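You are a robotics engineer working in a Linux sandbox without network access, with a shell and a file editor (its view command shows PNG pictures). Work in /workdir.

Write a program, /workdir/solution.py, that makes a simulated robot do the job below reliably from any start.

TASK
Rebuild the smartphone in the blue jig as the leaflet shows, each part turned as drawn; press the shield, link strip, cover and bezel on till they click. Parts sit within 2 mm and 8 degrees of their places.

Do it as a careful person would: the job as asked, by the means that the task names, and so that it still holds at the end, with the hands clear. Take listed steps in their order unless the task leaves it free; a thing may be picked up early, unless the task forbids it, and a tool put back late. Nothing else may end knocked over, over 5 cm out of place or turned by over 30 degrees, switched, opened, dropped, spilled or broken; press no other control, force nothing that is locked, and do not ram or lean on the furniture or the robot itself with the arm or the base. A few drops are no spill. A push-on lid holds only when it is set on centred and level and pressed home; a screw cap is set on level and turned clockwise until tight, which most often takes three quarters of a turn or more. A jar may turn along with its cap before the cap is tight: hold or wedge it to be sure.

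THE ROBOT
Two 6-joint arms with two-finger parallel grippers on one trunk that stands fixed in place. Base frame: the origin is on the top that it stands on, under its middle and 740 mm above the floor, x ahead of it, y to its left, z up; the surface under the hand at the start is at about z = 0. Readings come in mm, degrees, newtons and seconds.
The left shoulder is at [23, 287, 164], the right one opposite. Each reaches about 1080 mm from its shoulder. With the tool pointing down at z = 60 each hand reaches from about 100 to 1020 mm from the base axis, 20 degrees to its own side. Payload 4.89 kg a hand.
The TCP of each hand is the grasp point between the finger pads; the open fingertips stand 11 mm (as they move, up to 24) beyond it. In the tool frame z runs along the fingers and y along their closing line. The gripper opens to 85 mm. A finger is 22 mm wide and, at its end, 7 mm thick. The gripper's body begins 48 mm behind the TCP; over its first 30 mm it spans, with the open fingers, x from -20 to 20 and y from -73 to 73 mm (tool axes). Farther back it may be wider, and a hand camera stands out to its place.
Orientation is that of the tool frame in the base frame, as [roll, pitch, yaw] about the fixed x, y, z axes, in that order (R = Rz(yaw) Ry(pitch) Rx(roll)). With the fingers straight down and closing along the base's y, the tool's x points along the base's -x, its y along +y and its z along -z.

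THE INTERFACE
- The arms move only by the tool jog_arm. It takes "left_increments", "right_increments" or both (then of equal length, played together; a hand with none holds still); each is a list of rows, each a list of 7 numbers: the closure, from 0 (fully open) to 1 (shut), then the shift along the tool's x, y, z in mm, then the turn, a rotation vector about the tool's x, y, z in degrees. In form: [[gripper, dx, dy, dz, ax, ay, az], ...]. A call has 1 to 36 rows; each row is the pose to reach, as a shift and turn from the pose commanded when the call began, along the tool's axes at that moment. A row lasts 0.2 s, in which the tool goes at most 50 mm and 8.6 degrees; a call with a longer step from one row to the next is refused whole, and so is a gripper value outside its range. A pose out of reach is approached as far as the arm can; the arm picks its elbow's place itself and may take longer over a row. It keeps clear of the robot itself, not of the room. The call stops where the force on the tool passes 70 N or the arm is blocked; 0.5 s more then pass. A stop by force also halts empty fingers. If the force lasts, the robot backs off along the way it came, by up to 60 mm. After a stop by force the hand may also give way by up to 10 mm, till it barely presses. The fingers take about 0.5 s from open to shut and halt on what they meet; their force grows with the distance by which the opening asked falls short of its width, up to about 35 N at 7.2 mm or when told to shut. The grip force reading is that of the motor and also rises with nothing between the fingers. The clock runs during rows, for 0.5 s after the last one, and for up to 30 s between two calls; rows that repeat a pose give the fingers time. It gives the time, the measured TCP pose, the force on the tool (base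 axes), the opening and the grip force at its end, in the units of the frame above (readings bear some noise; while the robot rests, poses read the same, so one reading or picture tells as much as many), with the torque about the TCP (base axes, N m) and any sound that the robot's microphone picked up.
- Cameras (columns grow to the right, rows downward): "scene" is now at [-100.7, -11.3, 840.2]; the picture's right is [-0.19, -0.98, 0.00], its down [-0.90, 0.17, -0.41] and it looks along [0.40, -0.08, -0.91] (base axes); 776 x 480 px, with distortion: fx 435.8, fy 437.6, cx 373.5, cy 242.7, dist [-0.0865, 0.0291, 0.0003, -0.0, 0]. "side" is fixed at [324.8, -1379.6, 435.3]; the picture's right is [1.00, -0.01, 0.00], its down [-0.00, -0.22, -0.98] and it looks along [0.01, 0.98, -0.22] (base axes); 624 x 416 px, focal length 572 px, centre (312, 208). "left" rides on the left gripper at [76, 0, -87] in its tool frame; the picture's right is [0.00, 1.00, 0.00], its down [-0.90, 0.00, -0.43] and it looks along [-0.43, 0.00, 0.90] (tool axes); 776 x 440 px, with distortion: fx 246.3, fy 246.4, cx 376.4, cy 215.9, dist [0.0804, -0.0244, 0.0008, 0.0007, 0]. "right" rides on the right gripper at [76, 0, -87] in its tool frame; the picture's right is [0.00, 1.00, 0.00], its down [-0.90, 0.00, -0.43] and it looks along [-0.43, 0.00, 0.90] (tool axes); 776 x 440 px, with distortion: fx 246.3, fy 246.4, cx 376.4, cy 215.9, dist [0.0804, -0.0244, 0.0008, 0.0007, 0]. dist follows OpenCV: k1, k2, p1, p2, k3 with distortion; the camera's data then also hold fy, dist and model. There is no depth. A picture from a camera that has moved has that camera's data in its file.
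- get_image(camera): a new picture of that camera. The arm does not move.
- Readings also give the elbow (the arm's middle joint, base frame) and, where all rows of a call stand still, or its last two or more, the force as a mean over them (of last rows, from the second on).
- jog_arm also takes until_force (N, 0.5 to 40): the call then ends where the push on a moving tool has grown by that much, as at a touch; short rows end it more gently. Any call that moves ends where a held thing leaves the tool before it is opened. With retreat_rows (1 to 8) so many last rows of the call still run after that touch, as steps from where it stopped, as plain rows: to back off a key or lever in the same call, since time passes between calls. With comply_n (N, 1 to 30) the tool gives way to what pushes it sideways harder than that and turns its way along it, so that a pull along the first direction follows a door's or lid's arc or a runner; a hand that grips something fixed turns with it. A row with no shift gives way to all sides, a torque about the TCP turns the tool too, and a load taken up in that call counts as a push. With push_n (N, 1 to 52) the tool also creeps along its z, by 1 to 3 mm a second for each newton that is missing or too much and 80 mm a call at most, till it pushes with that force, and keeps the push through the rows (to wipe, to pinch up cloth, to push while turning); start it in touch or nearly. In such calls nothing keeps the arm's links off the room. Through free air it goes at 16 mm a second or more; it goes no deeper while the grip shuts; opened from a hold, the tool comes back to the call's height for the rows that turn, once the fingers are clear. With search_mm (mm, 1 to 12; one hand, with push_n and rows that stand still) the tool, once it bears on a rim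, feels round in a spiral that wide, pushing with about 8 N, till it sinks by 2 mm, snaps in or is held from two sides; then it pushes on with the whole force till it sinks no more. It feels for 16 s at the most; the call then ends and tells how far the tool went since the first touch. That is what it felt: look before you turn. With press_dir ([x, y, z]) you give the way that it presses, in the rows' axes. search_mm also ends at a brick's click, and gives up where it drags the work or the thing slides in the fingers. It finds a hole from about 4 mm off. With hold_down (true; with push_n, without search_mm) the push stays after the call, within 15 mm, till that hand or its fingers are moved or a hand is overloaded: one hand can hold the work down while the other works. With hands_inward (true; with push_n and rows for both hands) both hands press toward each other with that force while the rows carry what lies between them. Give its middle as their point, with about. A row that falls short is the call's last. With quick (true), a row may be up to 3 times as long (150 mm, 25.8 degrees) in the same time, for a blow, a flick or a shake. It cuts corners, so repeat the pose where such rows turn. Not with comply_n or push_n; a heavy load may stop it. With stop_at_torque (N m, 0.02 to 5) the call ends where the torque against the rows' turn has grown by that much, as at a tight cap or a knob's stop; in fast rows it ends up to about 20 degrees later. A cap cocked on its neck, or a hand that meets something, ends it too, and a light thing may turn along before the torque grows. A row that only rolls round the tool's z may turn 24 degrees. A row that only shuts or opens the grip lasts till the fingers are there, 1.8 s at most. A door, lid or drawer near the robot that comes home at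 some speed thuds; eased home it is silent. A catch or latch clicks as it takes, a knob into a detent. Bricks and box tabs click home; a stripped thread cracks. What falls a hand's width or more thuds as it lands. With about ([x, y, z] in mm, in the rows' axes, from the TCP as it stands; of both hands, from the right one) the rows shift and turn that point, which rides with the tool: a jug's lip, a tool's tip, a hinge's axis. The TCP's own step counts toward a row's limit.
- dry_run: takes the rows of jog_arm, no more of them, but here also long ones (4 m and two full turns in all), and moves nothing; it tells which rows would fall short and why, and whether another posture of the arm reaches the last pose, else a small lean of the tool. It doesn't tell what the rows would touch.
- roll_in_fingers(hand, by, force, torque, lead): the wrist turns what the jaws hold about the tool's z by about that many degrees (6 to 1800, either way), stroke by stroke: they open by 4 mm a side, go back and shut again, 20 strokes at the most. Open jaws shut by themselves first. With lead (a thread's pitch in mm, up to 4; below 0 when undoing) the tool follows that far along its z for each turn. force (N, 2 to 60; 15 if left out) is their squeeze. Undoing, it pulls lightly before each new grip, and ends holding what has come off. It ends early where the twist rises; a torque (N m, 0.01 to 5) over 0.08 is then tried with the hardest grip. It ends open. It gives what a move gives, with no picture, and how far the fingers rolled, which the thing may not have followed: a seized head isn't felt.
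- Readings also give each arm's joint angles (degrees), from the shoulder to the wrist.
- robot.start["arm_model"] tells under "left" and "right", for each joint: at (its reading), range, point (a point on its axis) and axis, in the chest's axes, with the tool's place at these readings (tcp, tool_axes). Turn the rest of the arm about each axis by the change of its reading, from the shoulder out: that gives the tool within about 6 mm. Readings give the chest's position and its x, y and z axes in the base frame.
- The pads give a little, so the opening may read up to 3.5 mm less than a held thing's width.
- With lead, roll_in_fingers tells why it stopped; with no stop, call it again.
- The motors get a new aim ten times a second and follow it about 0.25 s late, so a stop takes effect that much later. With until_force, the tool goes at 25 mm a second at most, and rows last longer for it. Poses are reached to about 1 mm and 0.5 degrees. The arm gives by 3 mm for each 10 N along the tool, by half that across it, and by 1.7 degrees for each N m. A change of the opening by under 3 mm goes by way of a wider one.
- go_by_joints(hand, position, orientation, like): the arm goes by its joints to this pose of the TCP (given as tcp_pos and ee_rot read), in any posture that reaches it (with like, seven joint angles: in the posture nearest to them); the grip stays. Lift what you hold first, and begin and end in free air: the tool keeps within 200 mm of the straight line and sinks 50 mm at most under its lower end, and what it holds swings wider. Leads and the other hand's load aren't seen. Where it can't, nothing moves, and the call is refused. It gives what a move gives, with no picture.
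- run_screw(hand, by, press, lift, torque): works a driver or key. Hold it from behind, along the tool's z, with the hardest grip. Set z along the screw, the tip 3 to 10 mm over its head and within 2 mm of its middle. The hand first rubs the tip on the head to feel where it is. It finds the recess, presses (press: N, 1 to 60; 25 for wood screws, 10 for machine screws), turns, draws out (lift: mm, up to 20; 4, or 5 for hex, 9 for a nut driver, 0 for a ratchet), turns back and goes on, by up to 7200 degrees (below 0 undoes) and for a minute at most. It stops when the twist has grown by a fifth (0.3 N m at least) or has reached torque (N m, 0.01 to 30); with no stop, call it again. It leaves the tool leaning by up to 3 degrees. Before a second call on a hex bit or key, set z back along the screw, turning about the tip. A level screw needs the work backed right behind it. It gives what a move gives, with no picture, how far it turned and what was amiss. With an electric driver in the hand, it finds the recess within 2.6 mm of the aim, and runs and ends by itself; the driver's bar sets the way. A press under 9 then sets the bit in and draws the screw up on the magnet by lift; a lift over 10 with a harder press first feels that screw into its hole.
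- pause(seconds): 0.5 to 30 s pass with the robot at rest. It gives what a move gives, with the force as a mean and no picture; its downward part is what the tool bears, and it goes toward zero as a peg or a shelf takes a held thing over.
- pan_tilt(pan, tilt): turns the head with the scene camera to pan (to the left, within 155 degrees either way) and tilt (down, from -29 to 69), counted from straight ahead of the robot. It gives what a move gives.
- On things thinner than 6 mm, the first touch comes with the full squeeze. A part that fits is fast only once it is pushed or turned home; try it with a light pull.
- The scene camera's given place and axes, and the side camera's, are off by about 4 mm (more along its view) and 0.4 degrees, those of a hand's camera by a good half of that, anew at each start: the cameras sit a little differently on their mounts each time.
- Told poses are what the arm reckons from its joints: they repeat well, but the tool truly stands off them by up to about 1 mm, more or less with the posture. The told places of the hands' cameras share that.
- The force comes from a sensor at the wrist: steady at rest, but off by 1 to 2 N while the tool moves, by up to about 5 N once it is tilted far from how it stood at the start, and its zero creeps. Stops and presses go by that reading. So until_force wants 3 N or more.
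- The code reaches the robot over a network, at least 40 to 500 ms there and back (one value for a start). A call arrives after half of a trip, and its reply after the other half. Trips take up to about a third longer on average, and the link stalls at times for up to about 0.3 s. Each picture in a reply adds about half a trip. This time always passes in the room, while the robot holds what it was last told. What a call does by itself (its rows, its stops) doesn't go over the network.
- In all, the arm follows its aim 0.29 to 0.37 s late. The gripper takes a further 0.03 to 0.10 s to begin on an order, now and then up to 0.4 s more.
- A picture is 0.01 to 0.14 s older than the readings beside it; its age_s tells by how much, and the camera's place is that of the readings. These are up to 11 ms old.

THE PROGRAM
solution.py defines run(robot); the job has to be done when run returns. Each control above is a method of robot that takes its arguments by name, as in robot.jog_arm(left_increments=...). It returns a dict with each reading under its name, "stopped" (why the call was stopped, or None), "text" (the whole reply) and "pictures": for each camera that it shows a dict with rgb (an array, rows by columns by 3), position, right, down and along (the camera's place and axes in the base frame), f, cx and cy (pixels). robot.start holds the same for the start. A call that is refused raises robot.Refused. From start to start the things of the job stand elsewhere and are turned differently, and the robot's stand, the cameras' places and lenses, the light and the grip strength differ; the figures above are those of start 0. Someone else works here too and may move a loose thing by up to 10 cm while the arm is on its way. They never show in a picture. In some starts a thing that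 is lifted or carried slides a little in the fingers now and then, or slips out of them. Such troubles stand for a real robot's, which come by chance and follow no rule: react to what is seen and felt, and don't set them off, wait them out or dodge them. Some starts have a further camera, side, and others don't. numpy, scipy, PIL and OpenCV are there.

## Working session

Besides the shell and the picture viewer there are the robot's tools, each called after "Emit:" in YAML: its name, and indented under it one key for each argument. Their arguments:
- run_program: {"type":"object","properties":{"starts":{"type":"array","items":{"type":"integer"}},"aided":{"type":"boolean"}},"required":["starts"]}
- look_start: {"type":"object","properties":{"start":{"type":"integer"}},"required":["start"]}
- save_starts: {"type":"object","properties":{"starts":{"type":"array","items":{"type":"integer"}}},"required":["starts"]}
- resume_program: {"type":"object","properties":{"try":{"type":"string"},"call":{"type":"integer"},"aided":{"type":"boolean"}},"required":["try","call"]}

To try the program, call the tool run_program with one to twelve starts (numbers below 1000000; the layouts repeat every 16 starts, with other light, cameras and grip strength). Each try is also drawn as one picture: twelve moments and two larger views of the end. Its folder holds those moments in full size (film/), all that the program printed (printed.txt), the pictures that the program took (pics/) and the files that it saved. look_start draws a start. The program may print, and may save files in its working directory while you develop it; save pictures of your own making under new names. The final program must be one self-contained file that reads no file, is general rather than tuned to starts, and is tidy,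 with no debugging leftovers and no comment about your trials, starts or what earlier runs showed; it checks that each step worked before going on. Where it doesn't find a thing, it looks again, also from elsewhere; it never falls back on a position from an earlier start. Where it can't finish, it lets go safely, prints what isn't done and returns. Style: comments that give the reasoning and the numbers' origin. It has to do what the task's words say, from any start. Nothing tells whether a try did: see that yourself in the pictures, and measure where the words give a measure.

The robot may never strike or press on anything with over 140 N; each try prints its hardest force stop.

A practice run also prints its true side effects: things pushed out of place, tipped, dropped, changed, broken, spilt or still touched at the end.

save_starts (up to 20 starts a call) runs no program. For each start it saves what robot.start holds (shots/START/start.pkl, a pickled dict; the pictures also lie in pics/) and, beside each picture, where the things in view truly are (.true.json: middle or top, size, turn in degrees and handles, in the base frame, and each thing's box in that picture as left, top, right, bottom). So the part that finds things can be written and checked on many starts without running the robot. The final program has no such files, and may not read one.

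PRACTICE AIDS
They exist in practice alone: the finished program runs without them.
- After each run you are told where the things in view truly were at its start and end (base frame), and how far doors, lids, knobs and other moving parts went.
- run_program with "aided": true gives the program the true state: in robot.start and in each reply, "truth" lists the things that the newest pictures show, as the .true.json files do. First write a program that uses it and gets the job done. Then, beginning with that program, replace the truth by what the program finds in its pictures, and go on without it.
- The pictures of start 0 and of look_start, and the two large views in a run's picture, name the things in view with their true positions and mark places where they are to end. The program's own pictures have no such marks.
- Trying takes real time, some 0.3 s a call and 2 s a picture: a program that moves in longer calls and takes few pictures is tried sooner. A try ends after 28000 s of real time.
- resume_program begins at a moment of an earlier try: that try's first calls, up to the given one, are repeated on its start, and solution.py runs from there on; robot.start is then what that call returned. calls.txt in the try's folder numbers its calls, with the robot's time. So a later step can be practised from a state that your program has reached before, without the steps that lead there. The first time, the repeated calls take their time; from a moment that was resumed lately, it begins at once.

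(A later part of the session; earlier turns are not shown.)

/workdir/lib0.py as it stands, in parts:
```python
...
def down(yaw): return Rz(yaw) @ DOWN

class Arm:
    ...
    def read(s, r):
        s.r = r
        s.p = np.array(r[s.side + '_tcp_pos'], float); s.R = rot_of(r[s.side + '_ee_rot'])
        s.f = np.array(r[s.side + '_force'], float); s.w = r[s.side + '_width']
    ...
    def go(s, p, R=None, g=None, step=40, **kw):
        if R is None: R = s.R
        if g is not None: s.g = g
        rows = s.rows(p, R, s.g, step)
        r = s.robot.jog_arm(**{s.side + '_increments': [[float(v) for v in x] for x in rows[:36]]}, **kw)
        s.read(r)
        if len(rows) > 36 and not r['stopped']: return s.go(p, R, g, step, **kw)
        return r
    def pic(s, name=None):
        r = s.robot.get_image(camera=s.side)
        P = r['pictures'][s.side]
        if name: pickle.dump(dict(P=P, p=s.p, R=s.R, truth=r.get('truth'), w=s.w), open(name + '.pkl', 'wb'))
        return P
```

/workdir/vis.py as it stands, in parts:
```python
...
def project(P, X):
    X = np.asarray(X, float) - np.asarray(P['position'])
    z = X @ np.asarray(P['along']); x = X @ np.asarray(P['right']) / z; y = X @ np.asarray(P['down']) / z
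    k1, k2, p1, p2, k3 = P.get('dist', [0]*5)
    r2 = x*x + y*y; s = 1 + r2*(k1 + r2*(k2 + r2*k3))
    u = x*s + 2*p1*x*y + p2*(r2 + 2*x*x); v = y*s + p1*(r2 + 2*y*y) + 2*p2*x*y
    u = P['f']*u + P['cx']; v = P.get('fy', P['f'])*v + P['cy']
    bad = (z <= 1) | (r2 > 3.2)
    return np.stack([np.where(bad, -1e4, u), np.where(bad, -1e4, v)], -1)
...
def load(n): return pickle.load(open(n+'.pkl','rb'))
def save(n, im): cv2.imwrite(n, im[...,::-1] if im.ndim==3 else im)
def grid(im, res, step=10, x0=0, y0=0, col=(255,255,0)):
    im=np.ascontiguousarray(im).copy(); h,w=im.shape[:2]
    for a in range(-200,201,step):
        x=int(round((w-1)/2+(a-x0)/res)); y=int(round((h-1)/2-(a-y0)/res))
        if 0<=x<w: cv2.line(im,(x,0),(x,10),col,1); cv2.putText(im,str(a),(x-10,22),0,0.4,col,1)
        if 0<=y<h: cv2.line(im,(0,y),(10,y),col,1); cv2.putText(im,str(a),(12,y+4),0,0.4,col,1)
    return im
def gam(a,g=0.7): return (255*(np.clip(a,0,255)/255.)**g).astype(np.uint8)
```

View /workdir/tmp/a.png

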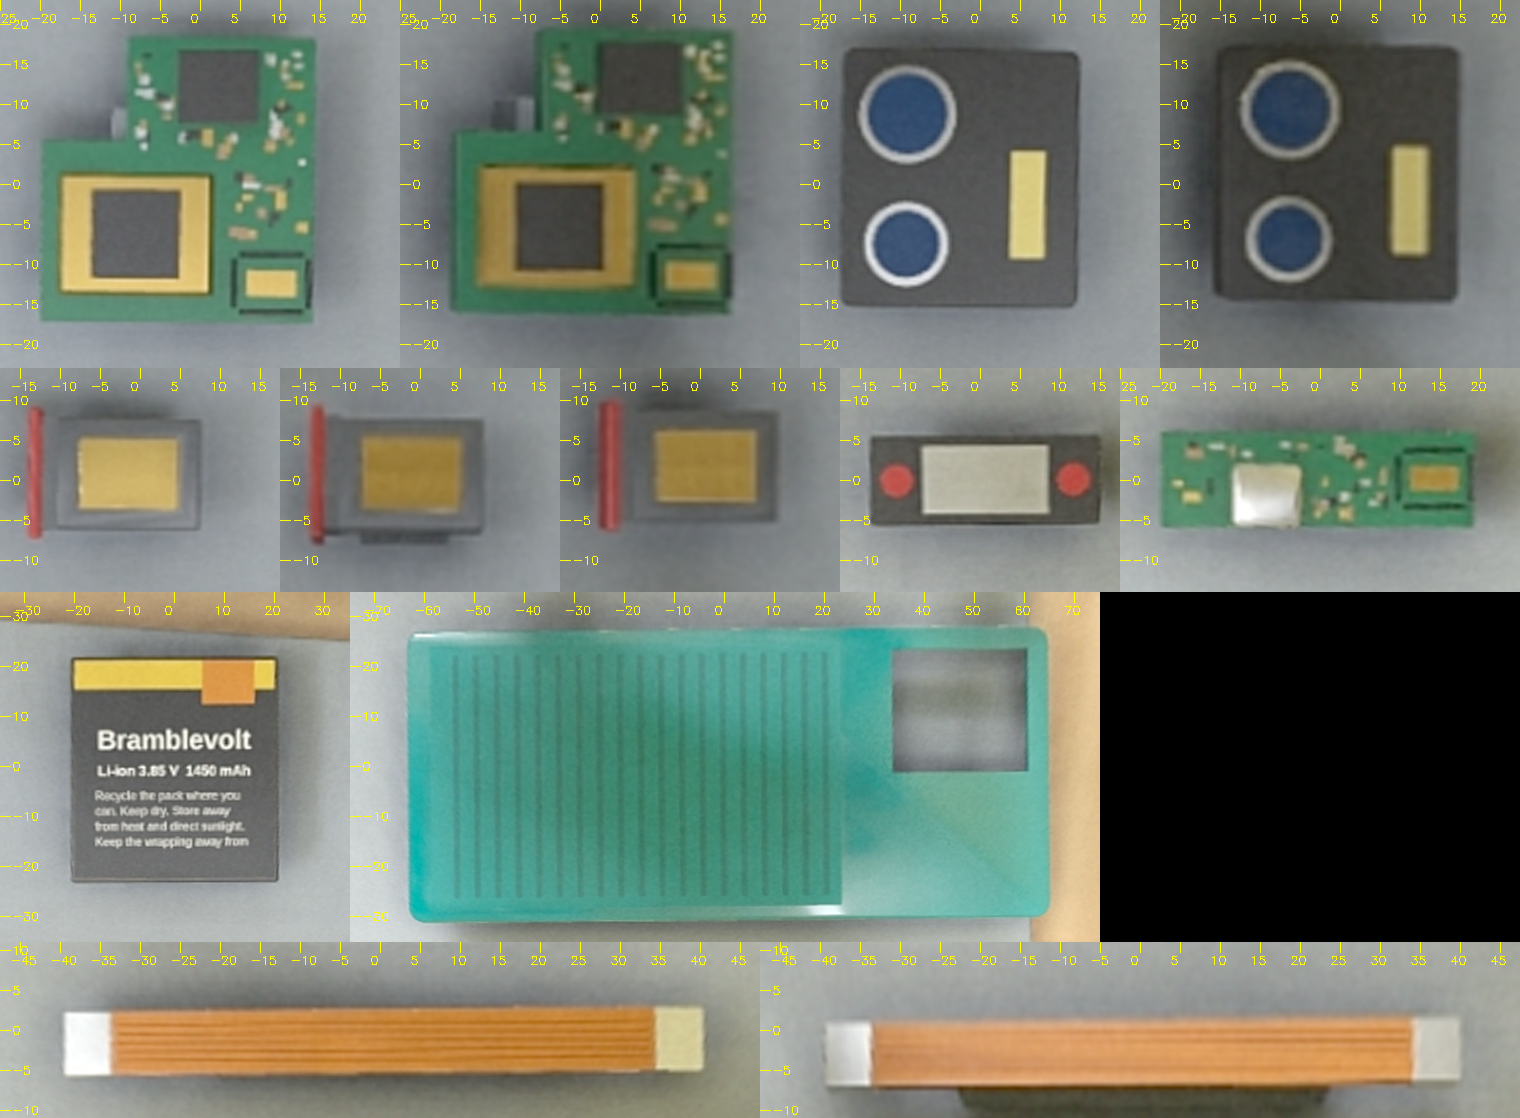

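```bash
cd /workdir; cat > fit.py <<'EOF'
import numpy as np, cv2
from scipy.special import ndtr
from scipy.spatial.transform import Rotation as Rot

def rotv(v): return Rot.from_rotvec(v, degrees=True).as_matrix()
def pose(p, R=np.eye(3)):
    T = np.eye(4); T[:3, :3] = R; T[:3, 3] = p; return T
def flat(x, y, z, yaw): return pose([x, y, z], rotv([0, 0, yaw]))
def nudge(d): return pose(d[:3], rotv(d[3:]))
def apply(T, X): return np.asarray(X, float) @ T[:3, :3].T + T[:3, 3]
inv = np.linalg.inv
def yaw_of(T): return np.degrees(np.arctan2(T[1, 0], T[0, 0]))

class View:
    _rays = {}
    def __init__(s, P, fix=np.eye(4)):
        s.rgb = P['rgb']; s.K = np.array([[P['f'], 0, P['cx']], [0, P.get('fy', P['f']), P['cy']], [0, 0, 1.]])
        s.dist = np.array(P.get('dist', np.zeros(5)), float)
        R = Rot.from_matrix(np.c_[P['right'], P['down'], P['along']]).as_matrix()
        s.told = pose(P['position'], R); s.T = s.told @ fix
        key = (s.K.tobytes(), s.dist.tobytes())
        if key not in View._rays:
            h, w = s.rgb.shape[:2]
            uv = np.stack(np.meshgrid(np.arange(w), np.arange(h)), -1).astype(float).reshape(-1, 1, 2)
            n = cv2.undistortPointsIter(uv, s.K, s.dist, None, None, (3, 20, 1e-9)).reshape(h, w, 2)
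            View._rays[key] = (n * s.K[0, 0]).astype(np.float32)
        s.ideal = View._rays[key]
    def pixel(s, X):
        c = apply(inv(s.T), X); z = np.maximum(c[..., 2], 1e-3); x, y = c[..., 0] / z, c[..., 1] / z
        k1, k2, p1, p2, k3 = s.dist; r2 = x * x + y * y; g = 1 + r2 * (k1 + r2 * (k2 + r2 * k3))
        u = x * g + 2 * p1 * x * y + p2 * (r2 + 2 * x * x); v = y * g + p1 * (r2 + 2 * y * y) + 2 * p2 * x * y
        uv = np.stack([s.K[0, 0] * u + s.K[0, 2], s.K[1, 1] * v + s.K[1, 2]], -1)
        uv[r2 > 3.2] = -1e4
        return uv
    def ortho(s, T, w, h, res, interp=cv2.INTER_CUBIC):
        nx, ny = int(round(w / res)), int(round(h / res))
        a, b = np.meshgrid((np.arange(nx) - (nx - 1) / 2) * res, -(np.arange(ny) - (ny - 1) / 2) * res)
        uv = s.pixel(apply(T, np.stack([a, b, 0 * a], -1))).astype(np.float32)
        return cv2.remap(s.rgb, uv[..., 0], uv[..., 1], interp)

def box(u, v, w, h, z0, z1, colour=None, r=0):
    if r:
        t = np.radians(np.arange(0, 91, 15 if 2 * r >= min(w, h) else 30))
        q = np.c_[w / 2 - r + r * np.cos(t), h / 2 - r + r * np.sin(t)]
        ring = np.vstack([q, (q * [-1, 1])[::-1], -q, (q * [1, -1])[::-1]])
    else:
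        ring = np.array([[1, 1], [-1, 1], [-1, -1], [1, -1]]) * [w / 2, h / 2]
    ring = ring + [u, v]
    top = np.c_[ring, np.full(len(ring), z1)]
    faces = [(top, colour, False)]
    if z1 > z0: faces.insert(0, (np.vstack([top, np.c_[ring, np.full(len(ring), z0)]]), colour, True))
    return faces
def disc(u, v, d, z0, z1, colour=None): return box(u, v, d, d, z0, z1, colour, d / 2)

def depth_in(pts, xy):
    hull = cv2.convexHull(pts.astype(np.float32))[:, 0]
    e = np.roll(hull, -1, 0) - hull; l = np.hypot(*e.T); k = l > 1e-2
    n = np.c_[-e[k, 1], e[k, 0]] / l[k, None]
    return (n @ xy.T - (n * hull[k]).sum(1)[:, None]).min(0)

def layers(faces, TC, xy, f, blur):
    """share of each face (row 0: background) in each pixel"""
    W = np.empty((len(faces) + 1, len(xy)), np.float32); rest = np.ones(len(xy), np.float32)
    for k in range(len(faces), 0, -1):
        c = apply(TC, faces[k - 1][0])
        a = ndtr(depth_in(f * c[:, :2] / c[:, 2:], xy) / blur)
        W[k] = rest * a; rest = rest * (1 - a)
    W[0] = rest
    return W

def fit(views, model, x0, steps, blurs=(1.6, 1.2, 0.9, 0.8, 0.8, 0.8), prior=None, show=None):
    """model(x) -> (faces, [pose per view])"""
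    x = np.array(x0, float)
    for blur in blurs:
        H = np.zeros((len(x), len(x))); g = np.zeros(len(x)); outs = []; info = []
        base = model(x); moved = [model(x + np.eye(len(x))[i] * steps[i]) for i in range(len(x))]
        for j, v in enumerate(views):
            faces, T = base[0], base[1][j]
            uv = v.pixel(apply(T, np.vstack([f[0] for f in faces])))
            lo = np.maximum(np.floor(uv.min(0)) - 9, 0).astype(int); hi = np.minimum(np.ceil(uv.max(0)) + 10, v.rgb.shape[1::-1]).astype(int)
            if (hi - lo < 12).any(): continue
            I = v.rgb[lo[1]:hi[1], lo[0]:hi[0]].astype(np.float32); h, w = I.shape[:2]
            if blur > 0.85: I = cv2.GaussianBlur(I, (0, 0), np.sqrt(blur ** 2 - 0.8 ** 2))
            xy = v.ideal[lo[1]:hi[1], lo[0]:hi[0]].reshape(-1, 2); I = I.reshape(-1, 3)
            C = inv(v.T); f = v.K[0, 0]
            W = layers(faces, C @ T, xy, f, blur)
            near = W[0] < 0.995
            A = W.astype(float)
            col = np.linalg.solve(A @ A.T + 0.3 * np.eye(len(A)), A @ I + 0.3 * np.array([I.mean(0)] * len(A)))
            res = I - A.T @ col
            local = np.repeat(col[:, None].astype(np.float32), len(xy), 1)
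            for k in range(len(W)):
                pure = (W[k] > 0.98).astype(np.float32)
                if pure.sum() > 20:
                    s = cv2.GaussianBlur(np.c_[res * pure[:, None], pure].astype(np.float32).reshape(h, w, 4), (0, 0), 2.0).reshape(-1, 4)
                    local[k] += s[:, :3] / (s[:, 3:] + 0.003)
            edge = W.max(0) < 0.995
            L = local[:, edge]; We = W[:, edge]
            r = I[edge] - np.einsum('kn,knc->nc', We, L)
            J = np.array([np.einsum('kn,knc->nc', layers(m[0], C @ m[1][j], xy[edge], f, blur) - We, L) / steps[i] for i, m in enumerate(moved)], float)
            e = np.linalg.norm(r, axis=1); wt = 1 / (1 + (e / max(2.5 * np.median(e), 8)) ** 2)
            H += np.einsum('inc,jnc,n->ij', J, J, wt); g += np.einsum('inc,nc,n->i', J, r, wt)
            info.append((np.sqrt((e ** 2).mean()), col))
            if show is not None: outs.append(np.hstack([I.reshape(h, w, 3), np.einsum('kn,knc->nc', W, local).reshape(h, w, 3)]))
        if prior is not None:
            P = 400 / np.array(prior, float) ** 2; H += np.diag(P); g += P * (x0 - x)
        x = x + np.linalg.solve(H + 1e-6 * np.eye(len(x)), g)
    if show is not None: show.extend(outs)
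    return x, info, H
EOF
cat > t4.py <<'EOF'
from fit import *
from vis import load, save, gam
import pickle, time
D=[load(f'runs/003_start0/j{k}') for k in range(38)]
V=[View(d['P']) for d in D]
F0=flat(327.5,-78,25.5,-90)
pads={'dark':(-5.6,-11.5,32.8,36.6),'orange':(14.8,31.5,18,27.8)}
out={}
for k,v in enumerate(V):
    o={}
    for n,(a,b,w,h) in pads.items():
        x,info,H=fit([v],lambda x:(box(0,0,w+x[3],h+x[4],0,0),[F0@flat(a+x[0],b+x[1],0,x[2])]),[0]*5,[.05]*5,blurs=(3,3,2,2,1.2,1.2,.8,.8,.8),prior=[9,9,3,.5,.5])
        o[n]=(x,info[0][0] if info else 99)
    out[k]=o
    print(k,*[f'{o[n][0].round(2)} {o[n][1]:.1f}' for n in pads])
pickle.dump(out,open('tmp/pads.pkl','wb'))
EOF
time python3 t4.py
```

```text
0 [-0.17 -1.47 -0.22 -0.24  2.92] 16.5 [-0.19 -0.08 -0.21 -0.28 -0.14] 6.3
1 [-0.15 -1.05 -0.12 -0.15  0.08] 9.1 [-0.16 -0.81 -0.12 -0.16  0.22] 6.7
2 [-0.14 -0.97 -0.15 -0.17  0.1 ] 8.8 [-0.16 -0.77 -0.16 -0.15  0.18] 7.0
3 [-0.17  0.01 -0.03 -0.03  0.08] 19.3 [-0.26  0.1  -0.41 -0.24  0.  ] 6.7
4 [-0.38 -1.79 -0.14 -0.18  0.2 ] 9.9 [-0.31 -2.15  0.21 -0.25  3.6 ] 28.5
5 [ 0.17 -1.25 -0.16 -0.31 -0.15] 17.8 [ 0.09 -1.35 -0.22 -0.24 -0.1 ] 6.7
6 [ 0.05 -1.98 -0.15 -0.13  0.14] 9.6 [ 0.03 -1.77 -0.24 -0.13  0.13] 8.8
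7 [ 0.46 -1.84 -0.13 -0.16  0.1 ] 10.9 [ 0.49 -1.7  -0.41 -0.12  0.01] 12.5
8 [-0.3  -0.97 -0.02 -0.14  0.02] 13.9 [-0.34 -0.86 -0.26 -0.22 -0.08] 9.3
9 [ 0.8  -2.42 -0.09 -0.17  0.09] 9.3 [ 0.74 -2.2  -0.32 -0.04  5.94] 28.4
10 [ 0.82 -1.84 -0.15 -0.25 -0.11] 16.8 [ 0.71 -1.98 -0.1  -0.27 -0.12] 6.9
11 [ 1.06 -2.55 -0.16 -0.21  0.01] 10.5 [ 1.03 -2.46 -0.23 -0.15  0.1 ] 7.6
12 [ 1.34 -2.03 -0.1  -0.28 -0.08] 18.7 [ 1.27 -2.1  -0.14 -0.11 -0.02] 6.2
13 [ 0.34 -2.17 -0.17 -0.07 -0.06] 13.3 [ 0.35 -2.1  -0.07 -0.17 -0.12] 6.7
14 [ 2.6  -2.03 -0.01 -0.25 -0.13] 14.2 [ 2.51 -2.1  -0.29 -0.18 -0.06] 6.9
15 [-0.35 -1.45 -0.18 -0.25  2.76] 17.0 [-0.39 -0.15 -0.22 -0.27 -0.2 ] 6.2
16 [-0.11 -0.86 -0.16 -0.1   0.12] 8.6 [-0.08 -0.51 -0.12 -0.15  0.3 ] 6.8
17 [-0.33 -0.8  -0.16 -0.13  0.21] 10.0 [-0.29 -0.42 -0.18 -0.22  0.29] 7.7
18 [-0.05  0.18 -0.16 -0.12  0.1 ] 11.8 [-0.07  0.35 -0.26 -0.24 -0.09] 6.5
19 [ 0.19 -1.71 -0.17 -0.13  0.1 ] 9.3 [ 0.27 -1.07 -0.01 -0.06  5.77] 27.5
20 [ 0.15  0.95 -0.22 -0.2  -0.07] 18.7 [ 0.14  0.89 -0.28 -0.19 -0.09] 6.9
21 [ 0.43  0.   -0.11 -0.17  0.06] 10.7 [ 0.45 -1.01 -0.6  -0.16 -1.78] 9.2
22 [-0.13 -0.08 -0.11 -0.13  0.  ] 10.6 [-0.06  0.01 -0.17 -0.12 -0.02] 6.3
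23 [ 0.74  0.78 -0.14 -0.21 -0.03] 15.5 [ 0.7   0.84 -0.15 -0.2  -0.04] 6.7
24 [-0.46 -0.53 -0.1  -0.07  0.05] 10.3 [-0.33  0.18  0.57  0.16  6.83] 26.7
25 [ 1.37  1.06 -0.25 -0.29 -0.08] 22.4 [ 1.3   1.01 -0.01 -0.22 -0.07] 6.3
26 [ 1.54  0.29 -0.07 -0.16 -0.01] 13.8 [ 1.52  0.31 -0.33 -0.18 -0.05] 6.4
27 [ 0.94  0.52 -0.04 -0.2  -0.01] 12.5 [ 0.92  0.54 -0.1  -0.3  -0.09] 5.2
28 [ 1.99  0.69 -0.01 -0.22 -0.06] 17.2 [ 2.02  0.74 -0.11 -0.12 -0.03] 5.9
29 [ 0.21  0.55 -0.13  0.08 -0.01] 10.0 [ 0.24  0.6   0.08 -0.07 -0.05] 13.2
30 [ 2.14  0.46 -0.21 -0.26 -0.02] 16.4 [ 2.16  0.45 -0.3  -0.18 -0.05] 4.7
31 [ 2.43 -0.25 -0.19 -0.25 -0.05] 13.4 [ 2.38  0.14 -0.14 -0.17  0.84] 6.3
32 [ 2.03  0.34 -0.16 -0.29 -0.07] 14.3 [ 2.01  0.33 -0.12 -0.15 -0.11] 4.9
33 [ 2.64 -0.25 -0.16 -0.27 -0.04] 15.5 [ 2.59 -0.24 -0.16 -0.22 -0.1 ] 6.8
34 [ 2.68 -0.18 -0.14 -0.24  0.01] 16.1 [ 2.73 -0.14 -0.14 -0.16 -0.08] 5.1
35 [ 2.76 -0.95 -0.21 -0.22 -0.07] 14.3 [0. 0. 0. 0. 0.] 99.0
36 [ 2.23  0.18 -0.16 -0.33 -0.14] 14.7 [ 2.13  0.06 -0.15 -0.24 -0.16] 4.9
37 [ 2.61 -0.94 -0.13 -0.27 -0.06] 18.0 [ 2.57 -0.96 -0.14 -0.22 -0.14] 7.1
real	0m2.786s
user	0m2.456s
sys	0m0.208s
```

```bash
cd /workdir; cat > t5.py <<'EOF'
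from fit import *
from vis import load, save, gam
from scipy.optimize import least_squares
import pickle
D=[load(f'runs/003_start0/j{k}') for k in range(43)]
V=[View(d['P']) for d in D]
F0=flat(327.5,-78,25.5,-90)
pads={'dark':(-5.6,-11.5,32.8,36.6),'orange':(14.8,31.5,18,27.8)}
out=pickle.load(open('tmp/pads.pkl','rb'))
obs=[]
for k,o in out.items():
    for i,n in enumerate(pads):
        x,e=o[n]
        if e<25 and abs(x[4])<0.4:
            X=apply(F0,[pads[n][0]+x[0],pads[n][1]+x[1],0]); c=apply(inv(V[k].told),X); obs.append((k,i,c/np.linalg.norm(c)))
def res(x):
    fix=nudge(x[:6]); F=F0@nudge(x[6:12]); r=[]
    for k,i,d in obs:
        X=apply(F,[[-5.6,-11.5,0],[14.8+x[12],31.5+x[13],0]][i]); c=apply(inv(V[k].told@fix),X)
        r.append(np.cross(c,d))
    return np.r_[np.ravel(r),x[11]*100+14.5]
s=least_squares(res,np.zeros(14)); print(s.x.round(2)); r=s.fun[:-1].reshape(-1,3); print(np.sqrt((r**2).sum(1).mean()))
print([(o[0],round(float(np.linalg.norm(e)),2)) for o,e in zip(obs,r)])
pickle.dump((nudge(s.x[:6]),F0@nudge(s.x[6:12])),open('tmp/cal.pkl','wb'))
for k in (0,5,12,30): print((inv(pose(D[k]['p'],D[k]['R']))@V[k].told)[:3].round(3).ravel())
fix=nudge(s.x[:6]);F=F0@nudge(s.x[6:12])
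I=[View(D[k]['P'],fix).ortho(F,64,136,0.125).astype(float) for k in (3,8,13,18,23,28,33,37,1,6,11,16,21,26,0,5,10,20,25,30)]
from vis import grid
a=np.median(I,0); 
save('tmp/a.png',np.hstack([grid(gam(a+0.8*(a-cv2.GaussianBlur(a,(0,0),3))),0.125,5)]+[grid(gam(View(D[k]['P'],fix).ortho(F,64,136,0.125)),0.125,5) for k in (14,29)]))
EOF
time python3 t5.py
```

```text
[-1.64 -0.46  1.    0.22  0.13 -0.11  1.1  -0.76 -2.5   2.05  4.25 -0.15
 -0.02  0.58]
0.15159223708122438
[(0, 0.18), (1, 0.15), (1, 0.11), (2, 0.08), (2, 0.07), (3, 0.03), (3, 0.11), (4, 0.23), (5, 0.2), (5, 0.21), (6, 0.07), (6, 0.09), (7, 0.12), (7, 0.19), (8, 0.15), (8, 0.14), (9, 0.18), (10, 0.13), (10, 0.26), (11, 0.02), (11, 0.07), (12, 0.03), (12, 0.09), (13, 0.12), (13, 0.1), (14, 0.22), (14, 0.2), (15, 0.04), (16, 0.06), (16, 0.14), (17, 0.17), (17, 0.23), (18, 0.17), (18, 0.2), (19, 0.35), (20, 0.12), (20, 0.1), (21, 0.02), (22, 0.28), (22, 0.25), (23, 0.07), (23, 0.09), (24, 0.1), (25, 0.11), (25, 0.11), (26, 0.08), (26, 0.1), (27, 0.12), (27, 0.13), (28, 0.1), (28, 0.14), (29, 0.18), (29, 0.12), (30, 0.14), (30, 0.1), (31, 0.03), (32, 0.02), (32, 0.06), (33, 0.1), (33, 0.11), (34, 0.19), (34, 0.25), (35, 0.13), (36, 0.3), (36, 0.23), (37, 0.1), (37, 0.08)]
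[-1.0000e-03 -9.0100e-01 -4.3300e-01  7.6002e+01  1.0000e+00 -1.0000e-03
 -2.0000e-03  9.5100e-01  1.0000e-03 -4.3300e-01  9.0100e-01 -8.6434e+01]
[-1.0000e-03 -9.0200e-01 -4.3100e-01  7.5522e+01  1.0000e+00  1.0000e-03
 -3.0000e-03  1.0190e+00  3.0000e-03 -4.3100e-01  9.0200e-01 -8.6398e+01]
[-2.0000e-03 -9.0400e-01 -4.2800e-01  7.4549e+01  1.0000e+00 -0.0000e+00
 -3.0000e-03  4.3200e-01  2.0000e-03 -4.2800e-01  9.0400e-01 -8.6529e+01]
[-1.0000e-03 -9.0300e-01 -4.3000e-01  7.6389e+01  1.0000e+00 -2.0000e-03
  2.0000e-03 -1.1690e+00 -2.0000e-03 -4.3000e-01  9.0300e-01 -8.6529e+01]
real	0m2.872s
user	0m2.161s
sys	0m0.975s
```

View /workdir/tmp/a.png

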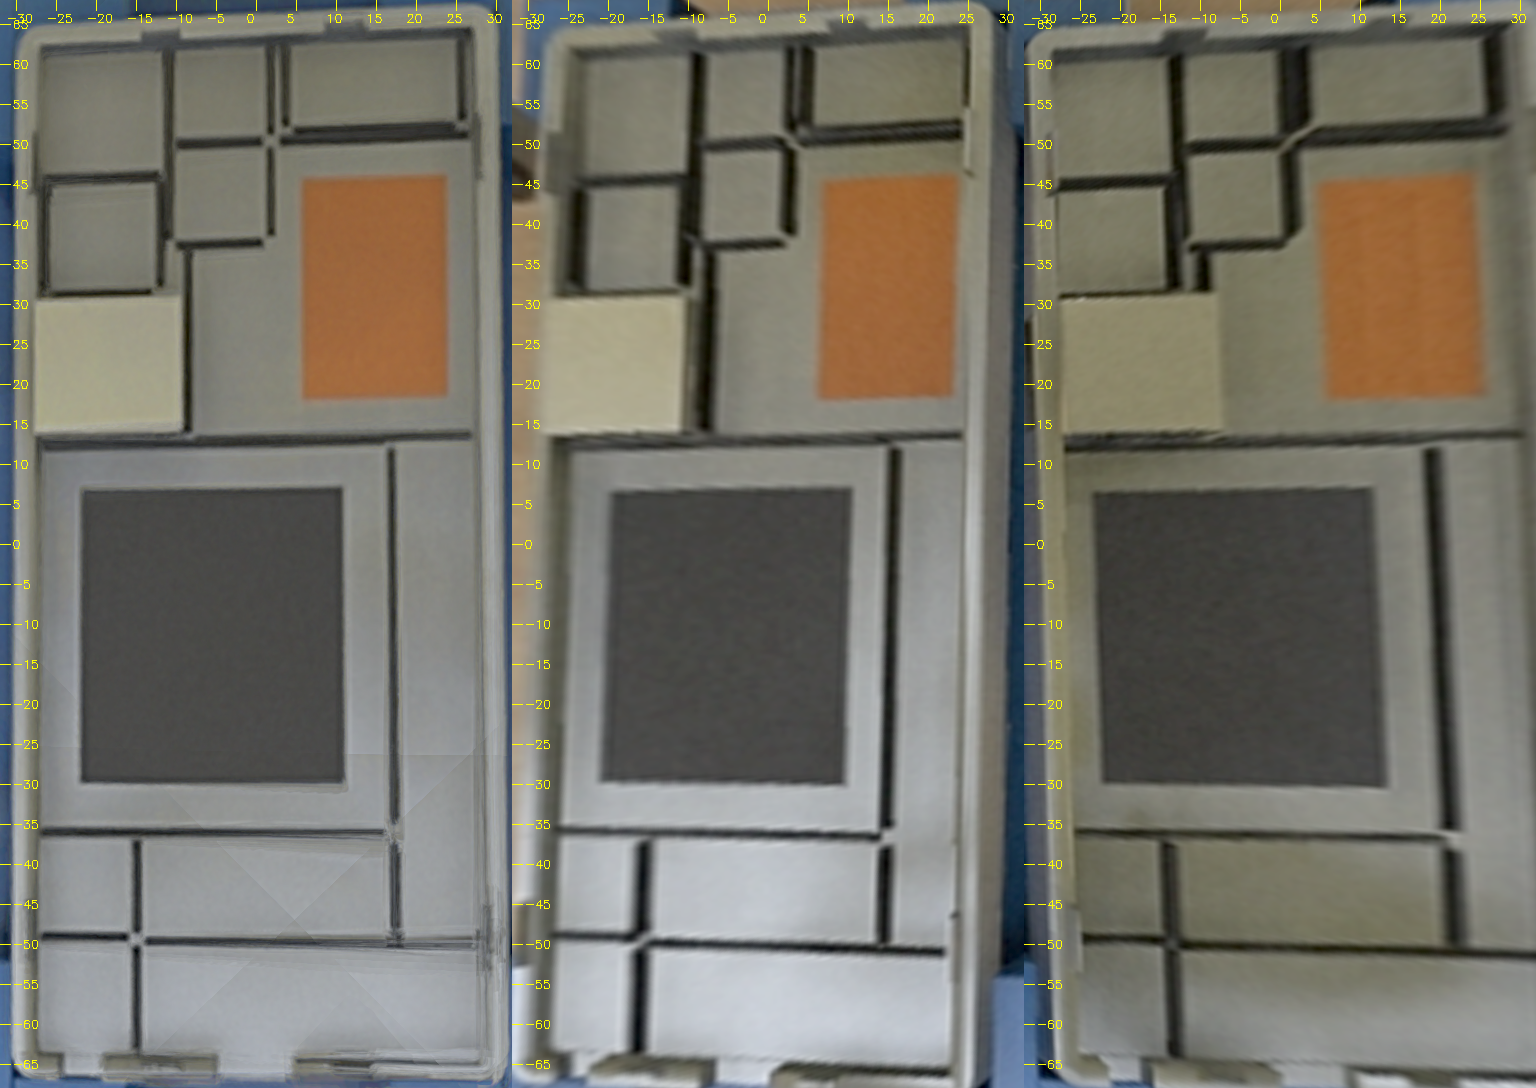

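```bash
cd /workdir; sed -i 's/return np.r_\[np.ravel(r),x\[11\]\*100+14.5\]/return np.r_[np.ravel(r),x[11]*100+14.5,x[9]*100,x[10]*100,x[6]*100,x[7]*0]/; s/s.fun\[:-1\]/s.fun[:-5]/; s/,x\[6\]\*100,/,x[6]*0,/' t5.py; python3 t5.py | head -3
```

```text
[-1.65 -0.43  1.    0.23  0.13 -0.1   1.1  -0.76 -2.48  0.   -0.   -0.15
 -0.02  0.59]
0.15177023204601414
```

View /workdir/tmp/a.png

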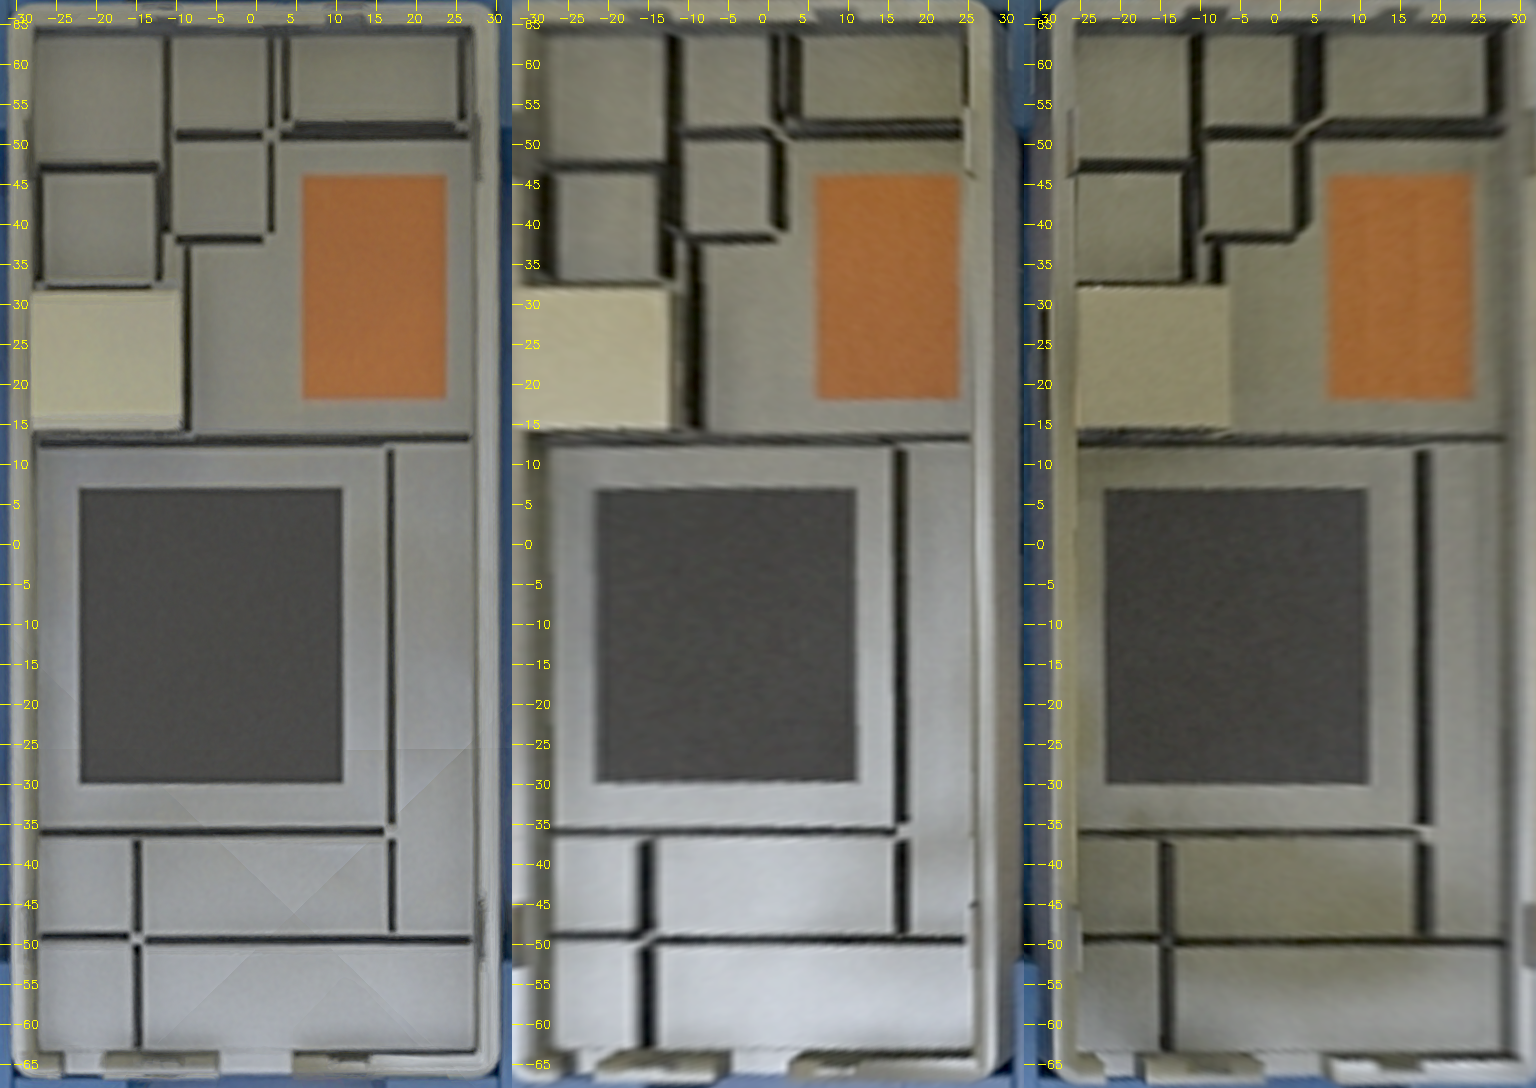

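```bash
cd /workdir; cat > t6.py <<'EOF'
from fit import *
from vis import load, save, gam
import pickle
D=[load(f'runs/003_start0/j{k}') for k in range(43)]
fix,F=pickle.load(open('tmp/cal.pkl','rb'))
V=[View(d['P'],fix) for d in D]
pads=lambda x:box(-5.6,-11.5,32.6,36.55,0,0)+box(14.78,32.09,17.8,27.8,0,0)
Fs=[];VV=[]
for k,v in enumerate(V[:38]):
    x,info,H=fit([v],lambda x:(pads(x),[F@flat(x[0],x[1],0,x[2])]),[0]*3,[.05]*3,blurs=(1,.8,.8,.8))
    if info[0][0]<16: Fs.append(F@flat(x[0],x[1],0,x[2])); VV.append(v)
print(len(VV))
pickle.dump((VV,Fs),open('tmp/vv.pkl','wb'))
def edges(axis,c,lo,hi,sign):
    "edge near c, brightness step of given sign along +axis; returns (tan, pos) per view"
    o=[]
    for v,T in zip(VV,Fs):
        cam=apply(inv(T),v.T[:3,3]); tan=(c-cam[axis])/cam[2]
        t=np.arange(-5,5,0.05)+c; s=np.linspace(lo,hi,20)
        X=np.zeros((20,len(t),3)); X[...,axis]=t; X[...,1-axis]=s[:,None]
        uv=v.pixel(apply(T,X)).astype(np.float32)
        if uv.min()<2 or uv[...,1].max()>436: continue
        p=cv2.remap(v.rgb.astype(np.float32),uv[...,0],uv[...,1],cv2.INTER_CUBIC).mean((0,2))
        if np.median(p)<45: continue
        o.append((tan,t,p))
    return o
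ribs={'bat|right':(0,17,-30,5),'spk|right':(0,17,-46,-39),'mot|spk':(0,-15,-46,-39),'sock|chg':(0,-15,-61,-53),'bat|spk':(1,-36,-10,12),'bat|mot':(1,-36,-24,-18),'spk|chg':(1,-49.5,-10,12),'mot|sock':(1,-49,-24,-18),'|chg':(1,-49.5,20,25),
'bat|logic':(1,13,-5,13),'|logic':(1,13.3,19,25),'logic|flash':(1,38,-7,-1),'flash|selfie':(1,51,-7,-1),'logic|ear':(1,52,8,22),'flash|logic':(0,1.8,41,48),'selfie|ear':(0,2.8,54,61),'large|selfie':(0,-11,54,61),'small|flash':(0,-11.7,41,45),'small|large':(1,47,-24,-16),'ear|':(0,26,55,61)}
for n,(ax,c,lo,hi) in ribs.items():
    L=[]
    for tan,t,p in edges(ax,c,lo,hi,1):
        if abs(tan)<0.3: continue
        m=abs(t-c-np.sign(tan)*0.5)<2; i=np.argmin(np.where(m,p,999))
        a=i
        ha=(p[i]+np.median(p[max(0,i-60):max(1,i-40)]))/2; hb=(p[i]+np.median(p[min(i+40,len(p)-1):i+60]))/2
        while a>0 and p[a]<ha: a-=1
        b=i
        while b<len(p)-1 and p[b]<hb: b+=1
        L.append((tan,t[a]+.025,t[b]-.025))
    L=np.array(L); P=L[L[:,0]>0]; N=L[L[:,0]<0]
    u0=np.median(P[:,1]) if len(P) else np.nan; u1=np.median(N[:,2]) if len(N) else np.nan
    h=np.median(np.r_[(P[:,2]-u1)/P[:,0],(N[:,1]-u0)/N[:,0]])
    print(f'{n:14s} lo {u0:6.2f} ({len(P)}, {P[:,1].std():.2f}) hi {u1:6.2f} ({len(N)}) h {h:.2f}')
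EOF
python3 t6.py 2>&1 | grep -v -i warn
```

```text
  ret = _var(a, axis=axis, dtype=dtype, out=out, ddof=ddof,
  arrmean = um.true_divide(arrmean, div, out=arrmean,
  ret = ret.dtype.type(ret / rcount)
18
bat|right      lo  16.42 (4, 0.09) hi  17.10 (2) h 1.26
spk|right      lo  16.50 (4, 0.11) hi  17.17 (2) h 1.33
mot|spk        lo -15.25 (2, 0.02) hi -14.48 (5) h 1.31
sock|chg       lo -15.18 (2, 0.00) hi -14.48 (5) h 1.49
bat|spk        lo -36.40 (2, 0.02) hi -35.48 (3) h 0.88
bat|mot        lo -36.48 (2, 0.00) hi -35.53 (3) h 0.90
spk|chg        lo    nan (0, nan) hi -48.93 (6) h nan
mot|sock       lo    nan (0, nan) hi -48.43 (6) h nan
|chg           lo    nan (0, nan) hi -49.00 (6) h nan
bat|logic      lo  12.22 (11, 0.10) hi    nan (0) h nan
|logic         lo  12.77 (11, 0.12) hi    nan (0) h nan
logic|flash    lo  37.52 (14, 0.08) hi    nan (0) h nan
flash|selfie   lo  50.37 (13, 0.11) hi    nan (0) h nan
logic|ear      lo  50.42 (13, 0.09) hi    nan (0) h nan
flash|logic    lo   1.55 (4, 0.04) hi   2.37 (3) h 0.89
selfie|ear     lo   3.32 (3, 0.74) hi   3.72 (3) h 2.26
large|selfie   lo -11.45 (2, 0.02) hi -10.55 (4) h 0.97
small|flash    lo -12.45 (2, 0.03) hi -10.50 (4) h 1.06
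small|large    lo  46.37 (15, 0.08) hi    nan (0) h nan
ear|           lo  25.27 (5, 0.10) hi  25.50 (2) h 2.24
```

```bash
cd /workdir; cat lib0.py > solution.py; cat >> solution.py <<'EOF'

def run(robot):
    L = Arm(robot, 'left')
    def show(tag, r): L.read(r); print(tag, r['t'], r['left_tcp_pos'], r['left_ee_rot'], r['left_force'], r['left_width'], r['left_gripper_force'], r['stopped'])
    show('go', L.go([400, 200, 330], down(0)))
    show('go', L.go([170, -80, 80], down(0)))
    for i in range(3): show('pause', robot.pause(seconds=0.5))
    for d in ([0.3,0,0],[0.3,0,0],[0,0.3,0],[0,0,0.3],[-0.1,0,0],[5,0,0],[0,0,0],[0,-5,0]):
        show(str(d), robot.jog_arm(left_increments=[[0, *d, 0, 0, 0]]))
        show('  pause', robot.pause(seconds=0.5))
    for g in (0, 0.15, 0.3, 0.45, 0.6, 0.7, 0.8, 0.9, 1.0):
        show(f'g{g}', robot.jog_arm(left_increments=[[g, 0, 0, 0, 0, 0, 0]])); L.g = g
        L.go([170, -80, 30], down(0)); show('  at', robot.pause(seconds=0.5))
        L.pic(f'g{g}')
        show('  touch', robot.jog_arm(left_increments=[[g, 0, 0, 0.7 * k, 0, 0, 0] for k in range(1, 37)], until_force=3))
        show('  pause', robot.pause(seconds=0.5))
        if g in (0, 1.0):
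            for k in range(3): show('  more', robot.jog_arm(left_increments=[[g, 0, 0, 1, 0, 0, 0]] * 3))
            for k in range(5): show('  less', robot.jog_arm(left_increments=[[g, 0, 0, -1, 0, 0, 0]] * 3))
        L.go([170, -80, 35], down(0))
    print(robot.dry_run(left_increments=[[0, 0, 300, 0, 0, 0, 0], [0, 0, 400, 0, 0, 0, 0]]))
EOF
```

```text
(no output)
```

Emit:
run_program:
  starts: [0]

```text
start 0: the program ran to its end; ended at 135 s after 101 calls; force stops 0; side effects: none; picture: runs/004_start0/film.png
truly, at the start (base frame, mm): large camera middle [285.0, 204.0, 16.0], turned -56.0 degrees; small camera middle [219.0, 167.0, 16.0], turned -60.0 degrees; selfie camera middle [255.0, 123.0, 15.0], turned -56.0 degrees; flash module middle [283.0, 74.0, 15.0], turned -65.0 degrees; earpiece middle [340.0, 107.0, 15.0], turned -59.0 degrees; loudspeaker middle [231.0, -352.0, 15.0], turned -82.0 degrees; headphone socket middle [252.0, -278.0, 15.0], turned -88.0 degrees; flat battery middle [372.0, -245.0, 15.0], turned -81.0 degrees; charging board middle [185.0, -291.0, 15.0], turned -84.0 degrees; logic board middle [313.0, 155.0, 15.0], turned -56.0 degrees; sim tray middle [161.0, 58.0, 14.0], turned -60.0 degrees; steel shield middle [229.0, 43.0, 14.0], turned -60.0 degrees; link strip middle [278.0, -226.0, 14.0], turned -85.0 degrees; back cover middle [345.0, -342.0, 15.0], turned -85.0 degrees; camera bezel middle [148.0, 126.0, 15.0], turned -60.0 degrees; smartphone leaflet middle [589.0, -69.0, 133.0], turned -100.0 degrees
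truly, at the end (base frame, mm): large camera middle [285.0, 204.0, 16.0], turned -56.0 degrees; small camera middle [219.0, 167.0, 16.0], turned -60.0 degrees; selfie camera middle [255.0, 123.0, 15.0], turned -56.0 degrees; flash module middle [283.0, 74.0, 15.0], turned -65.0 degrees; vibration motor middle [306.0, -273.0, 15.0], turned -86.0 degrees; loudspeaker middle [231.0, -352.0, 15.0], turned -82.0 degrees; headphone socket middle [252.0, -278.0, 15.0], turned -88.0 degrees; flat battery middle [372.0, -245.0, 15.0], turned -81.0 degrees; charging board middle [185.0, -291.0, 15.0], turned -84.0 degrees; logic board middle [313.0, 155.0, 15.0], turned -56.0 degrees; sim tray middle [161.0, 58.0, 14.0], turned -60.0 degrees; steel shield middle [229.0, 43.0, 14.0], turned -60.0 degrees; link strip middle [278.0, -226.0, 14.0], turned -85.0 degrees; back cover middle [345.0, -342.0, 15.0], turned -85.0 degrees; camera bezel middle [148.0, 126.0, 15.0], turned -60.0 degrees; smartphone frame middle [327.0, -80.0, 23.0], turned -90.0 degrees
.1, 0.1, 0.9] 17.5 0.2 stopped in row 12 (left hand): the force on the tool changed by as much as was asked; the commanded pose now lies on the row's line, as far along as the tool got
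  pause 105.5 [170.5, -80.0, 24.2] [180.0, 0.0, -179.9] [0.2, 0.1, 0.4] 17.5 0.5 None
g0.9 107.8 [169.4, -79.7, 35.0] [180.0, 0.0, -179.9] [0.0, -0.3, -0.5] 8.9 0.1 None
  at 109.9 [170.6, -79.9, 29.9] [-179.9, 0.0, -179.9] [-0.1, -0.1, 0.2] 8.9 0.1 None
  touch 112.9 [170.6, -80.4, 24.3] [180.0, 0.0, -179.9] [-0.2, 0.1, 0.5] 8.9 0.1 stopped in row 11 (left hand): the force on the tool changed by as much as was asked; the commanded pose now lies on the row's line, as far along as the tool got
  pause 114.1 [170.6, -80.4, 24.3] [-179.9, 0.0, -179.9] [-0.2, 0.0, 0.1] 8.9 0.0 None
g1.0 116.2 [169.5, -79.9, 34.7] [-180.0, 0.0, 179.6] [0.1, -0.2, -0.5] 0.0 28.4 None
  at 118.4 [170.2, -79.8, 29.9] [180.0, 0.0, -179.9] [-0.1, -0.3, 0.0] 0.0 28.2 None
  touch 121.5 [170.3, -79.9, 23.9] [180.0, 0.0, -179.9] [0.1, -0.4, 0.5] 0.0 27.9 stopped in row 11 (left hand): the force on the tool changed by as much as was asked; the commanded pose now lies on the row's line, as far along as the tool got
  pause 122.7 [170.3, -79.9, 23.9] [180.0, 0.0, -179.9] [-0.1, -0.1, 0.6] 0.0 28.5 None
  more 124.1 [170.3, -79.9, 23.9] [180.0, 0.0, -179.9] [-0.3, 0.5, 3.3] 0.0 28.0 None
  more 125.5 [170.3, -79.9, 23.9] [180.0, 0.0, -179.9] [-0.8, 1.1, 5.9] 0.0 27.5 None
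  more 126.9 [170.3, -79.9, 23.8] [180.0, 0.0, -179.9] [-1.2, 1.9, 8.6] 0.0 28.1 None
  less 128.3 [170.3, -79.9, 23.9] [180.0, 0.0, -179.9] [-0.6, 1.3, 5.7] 0.0 27.8 None
  less 129.7 [170.3, -79.9, 23.9] [180.0, 0.0, -179.9] [-0.4, 0.6, 3.2] 0.0 28.2 None
  less 131.1 [170.3, -79.9, 23.9] [180.0, 0.0, -179.9] [0.1, -0.1, 0.4] 0.0 28.4 None
  less 132.5 [170.3, -80.2, 24.8] [180.0, 0.0, -179.9] [0.1, -0.3, 0.2] 0.0 28.2 None
  less 133.9 [170.4, -80.1, 25.9] [180.0, 0.0, -179.9] [0.0, 0.1, -0.1] 0.0 27.9 None
{'stopped': None, 'text': "left hand would fall short: row 1, 2 (row 1: the arm would meet the robot's body; short by 15.0 mm and 0.0 degrees; no clear posture reaches the last pose from here; it does with the tool turned by [21.0, 21.0, 0.0] degrees about the base axes)", 'left hand would fall short': "row 1, 2 (row 1: the arm would meet the robot's body; short by 15.0 mm and 0.0 degrees; no clear posture reaches the last pose from here; it does with the tool turned by [21.0, 21.0, 0.0] degrees about the base axes)", 'pictures': {}}
```

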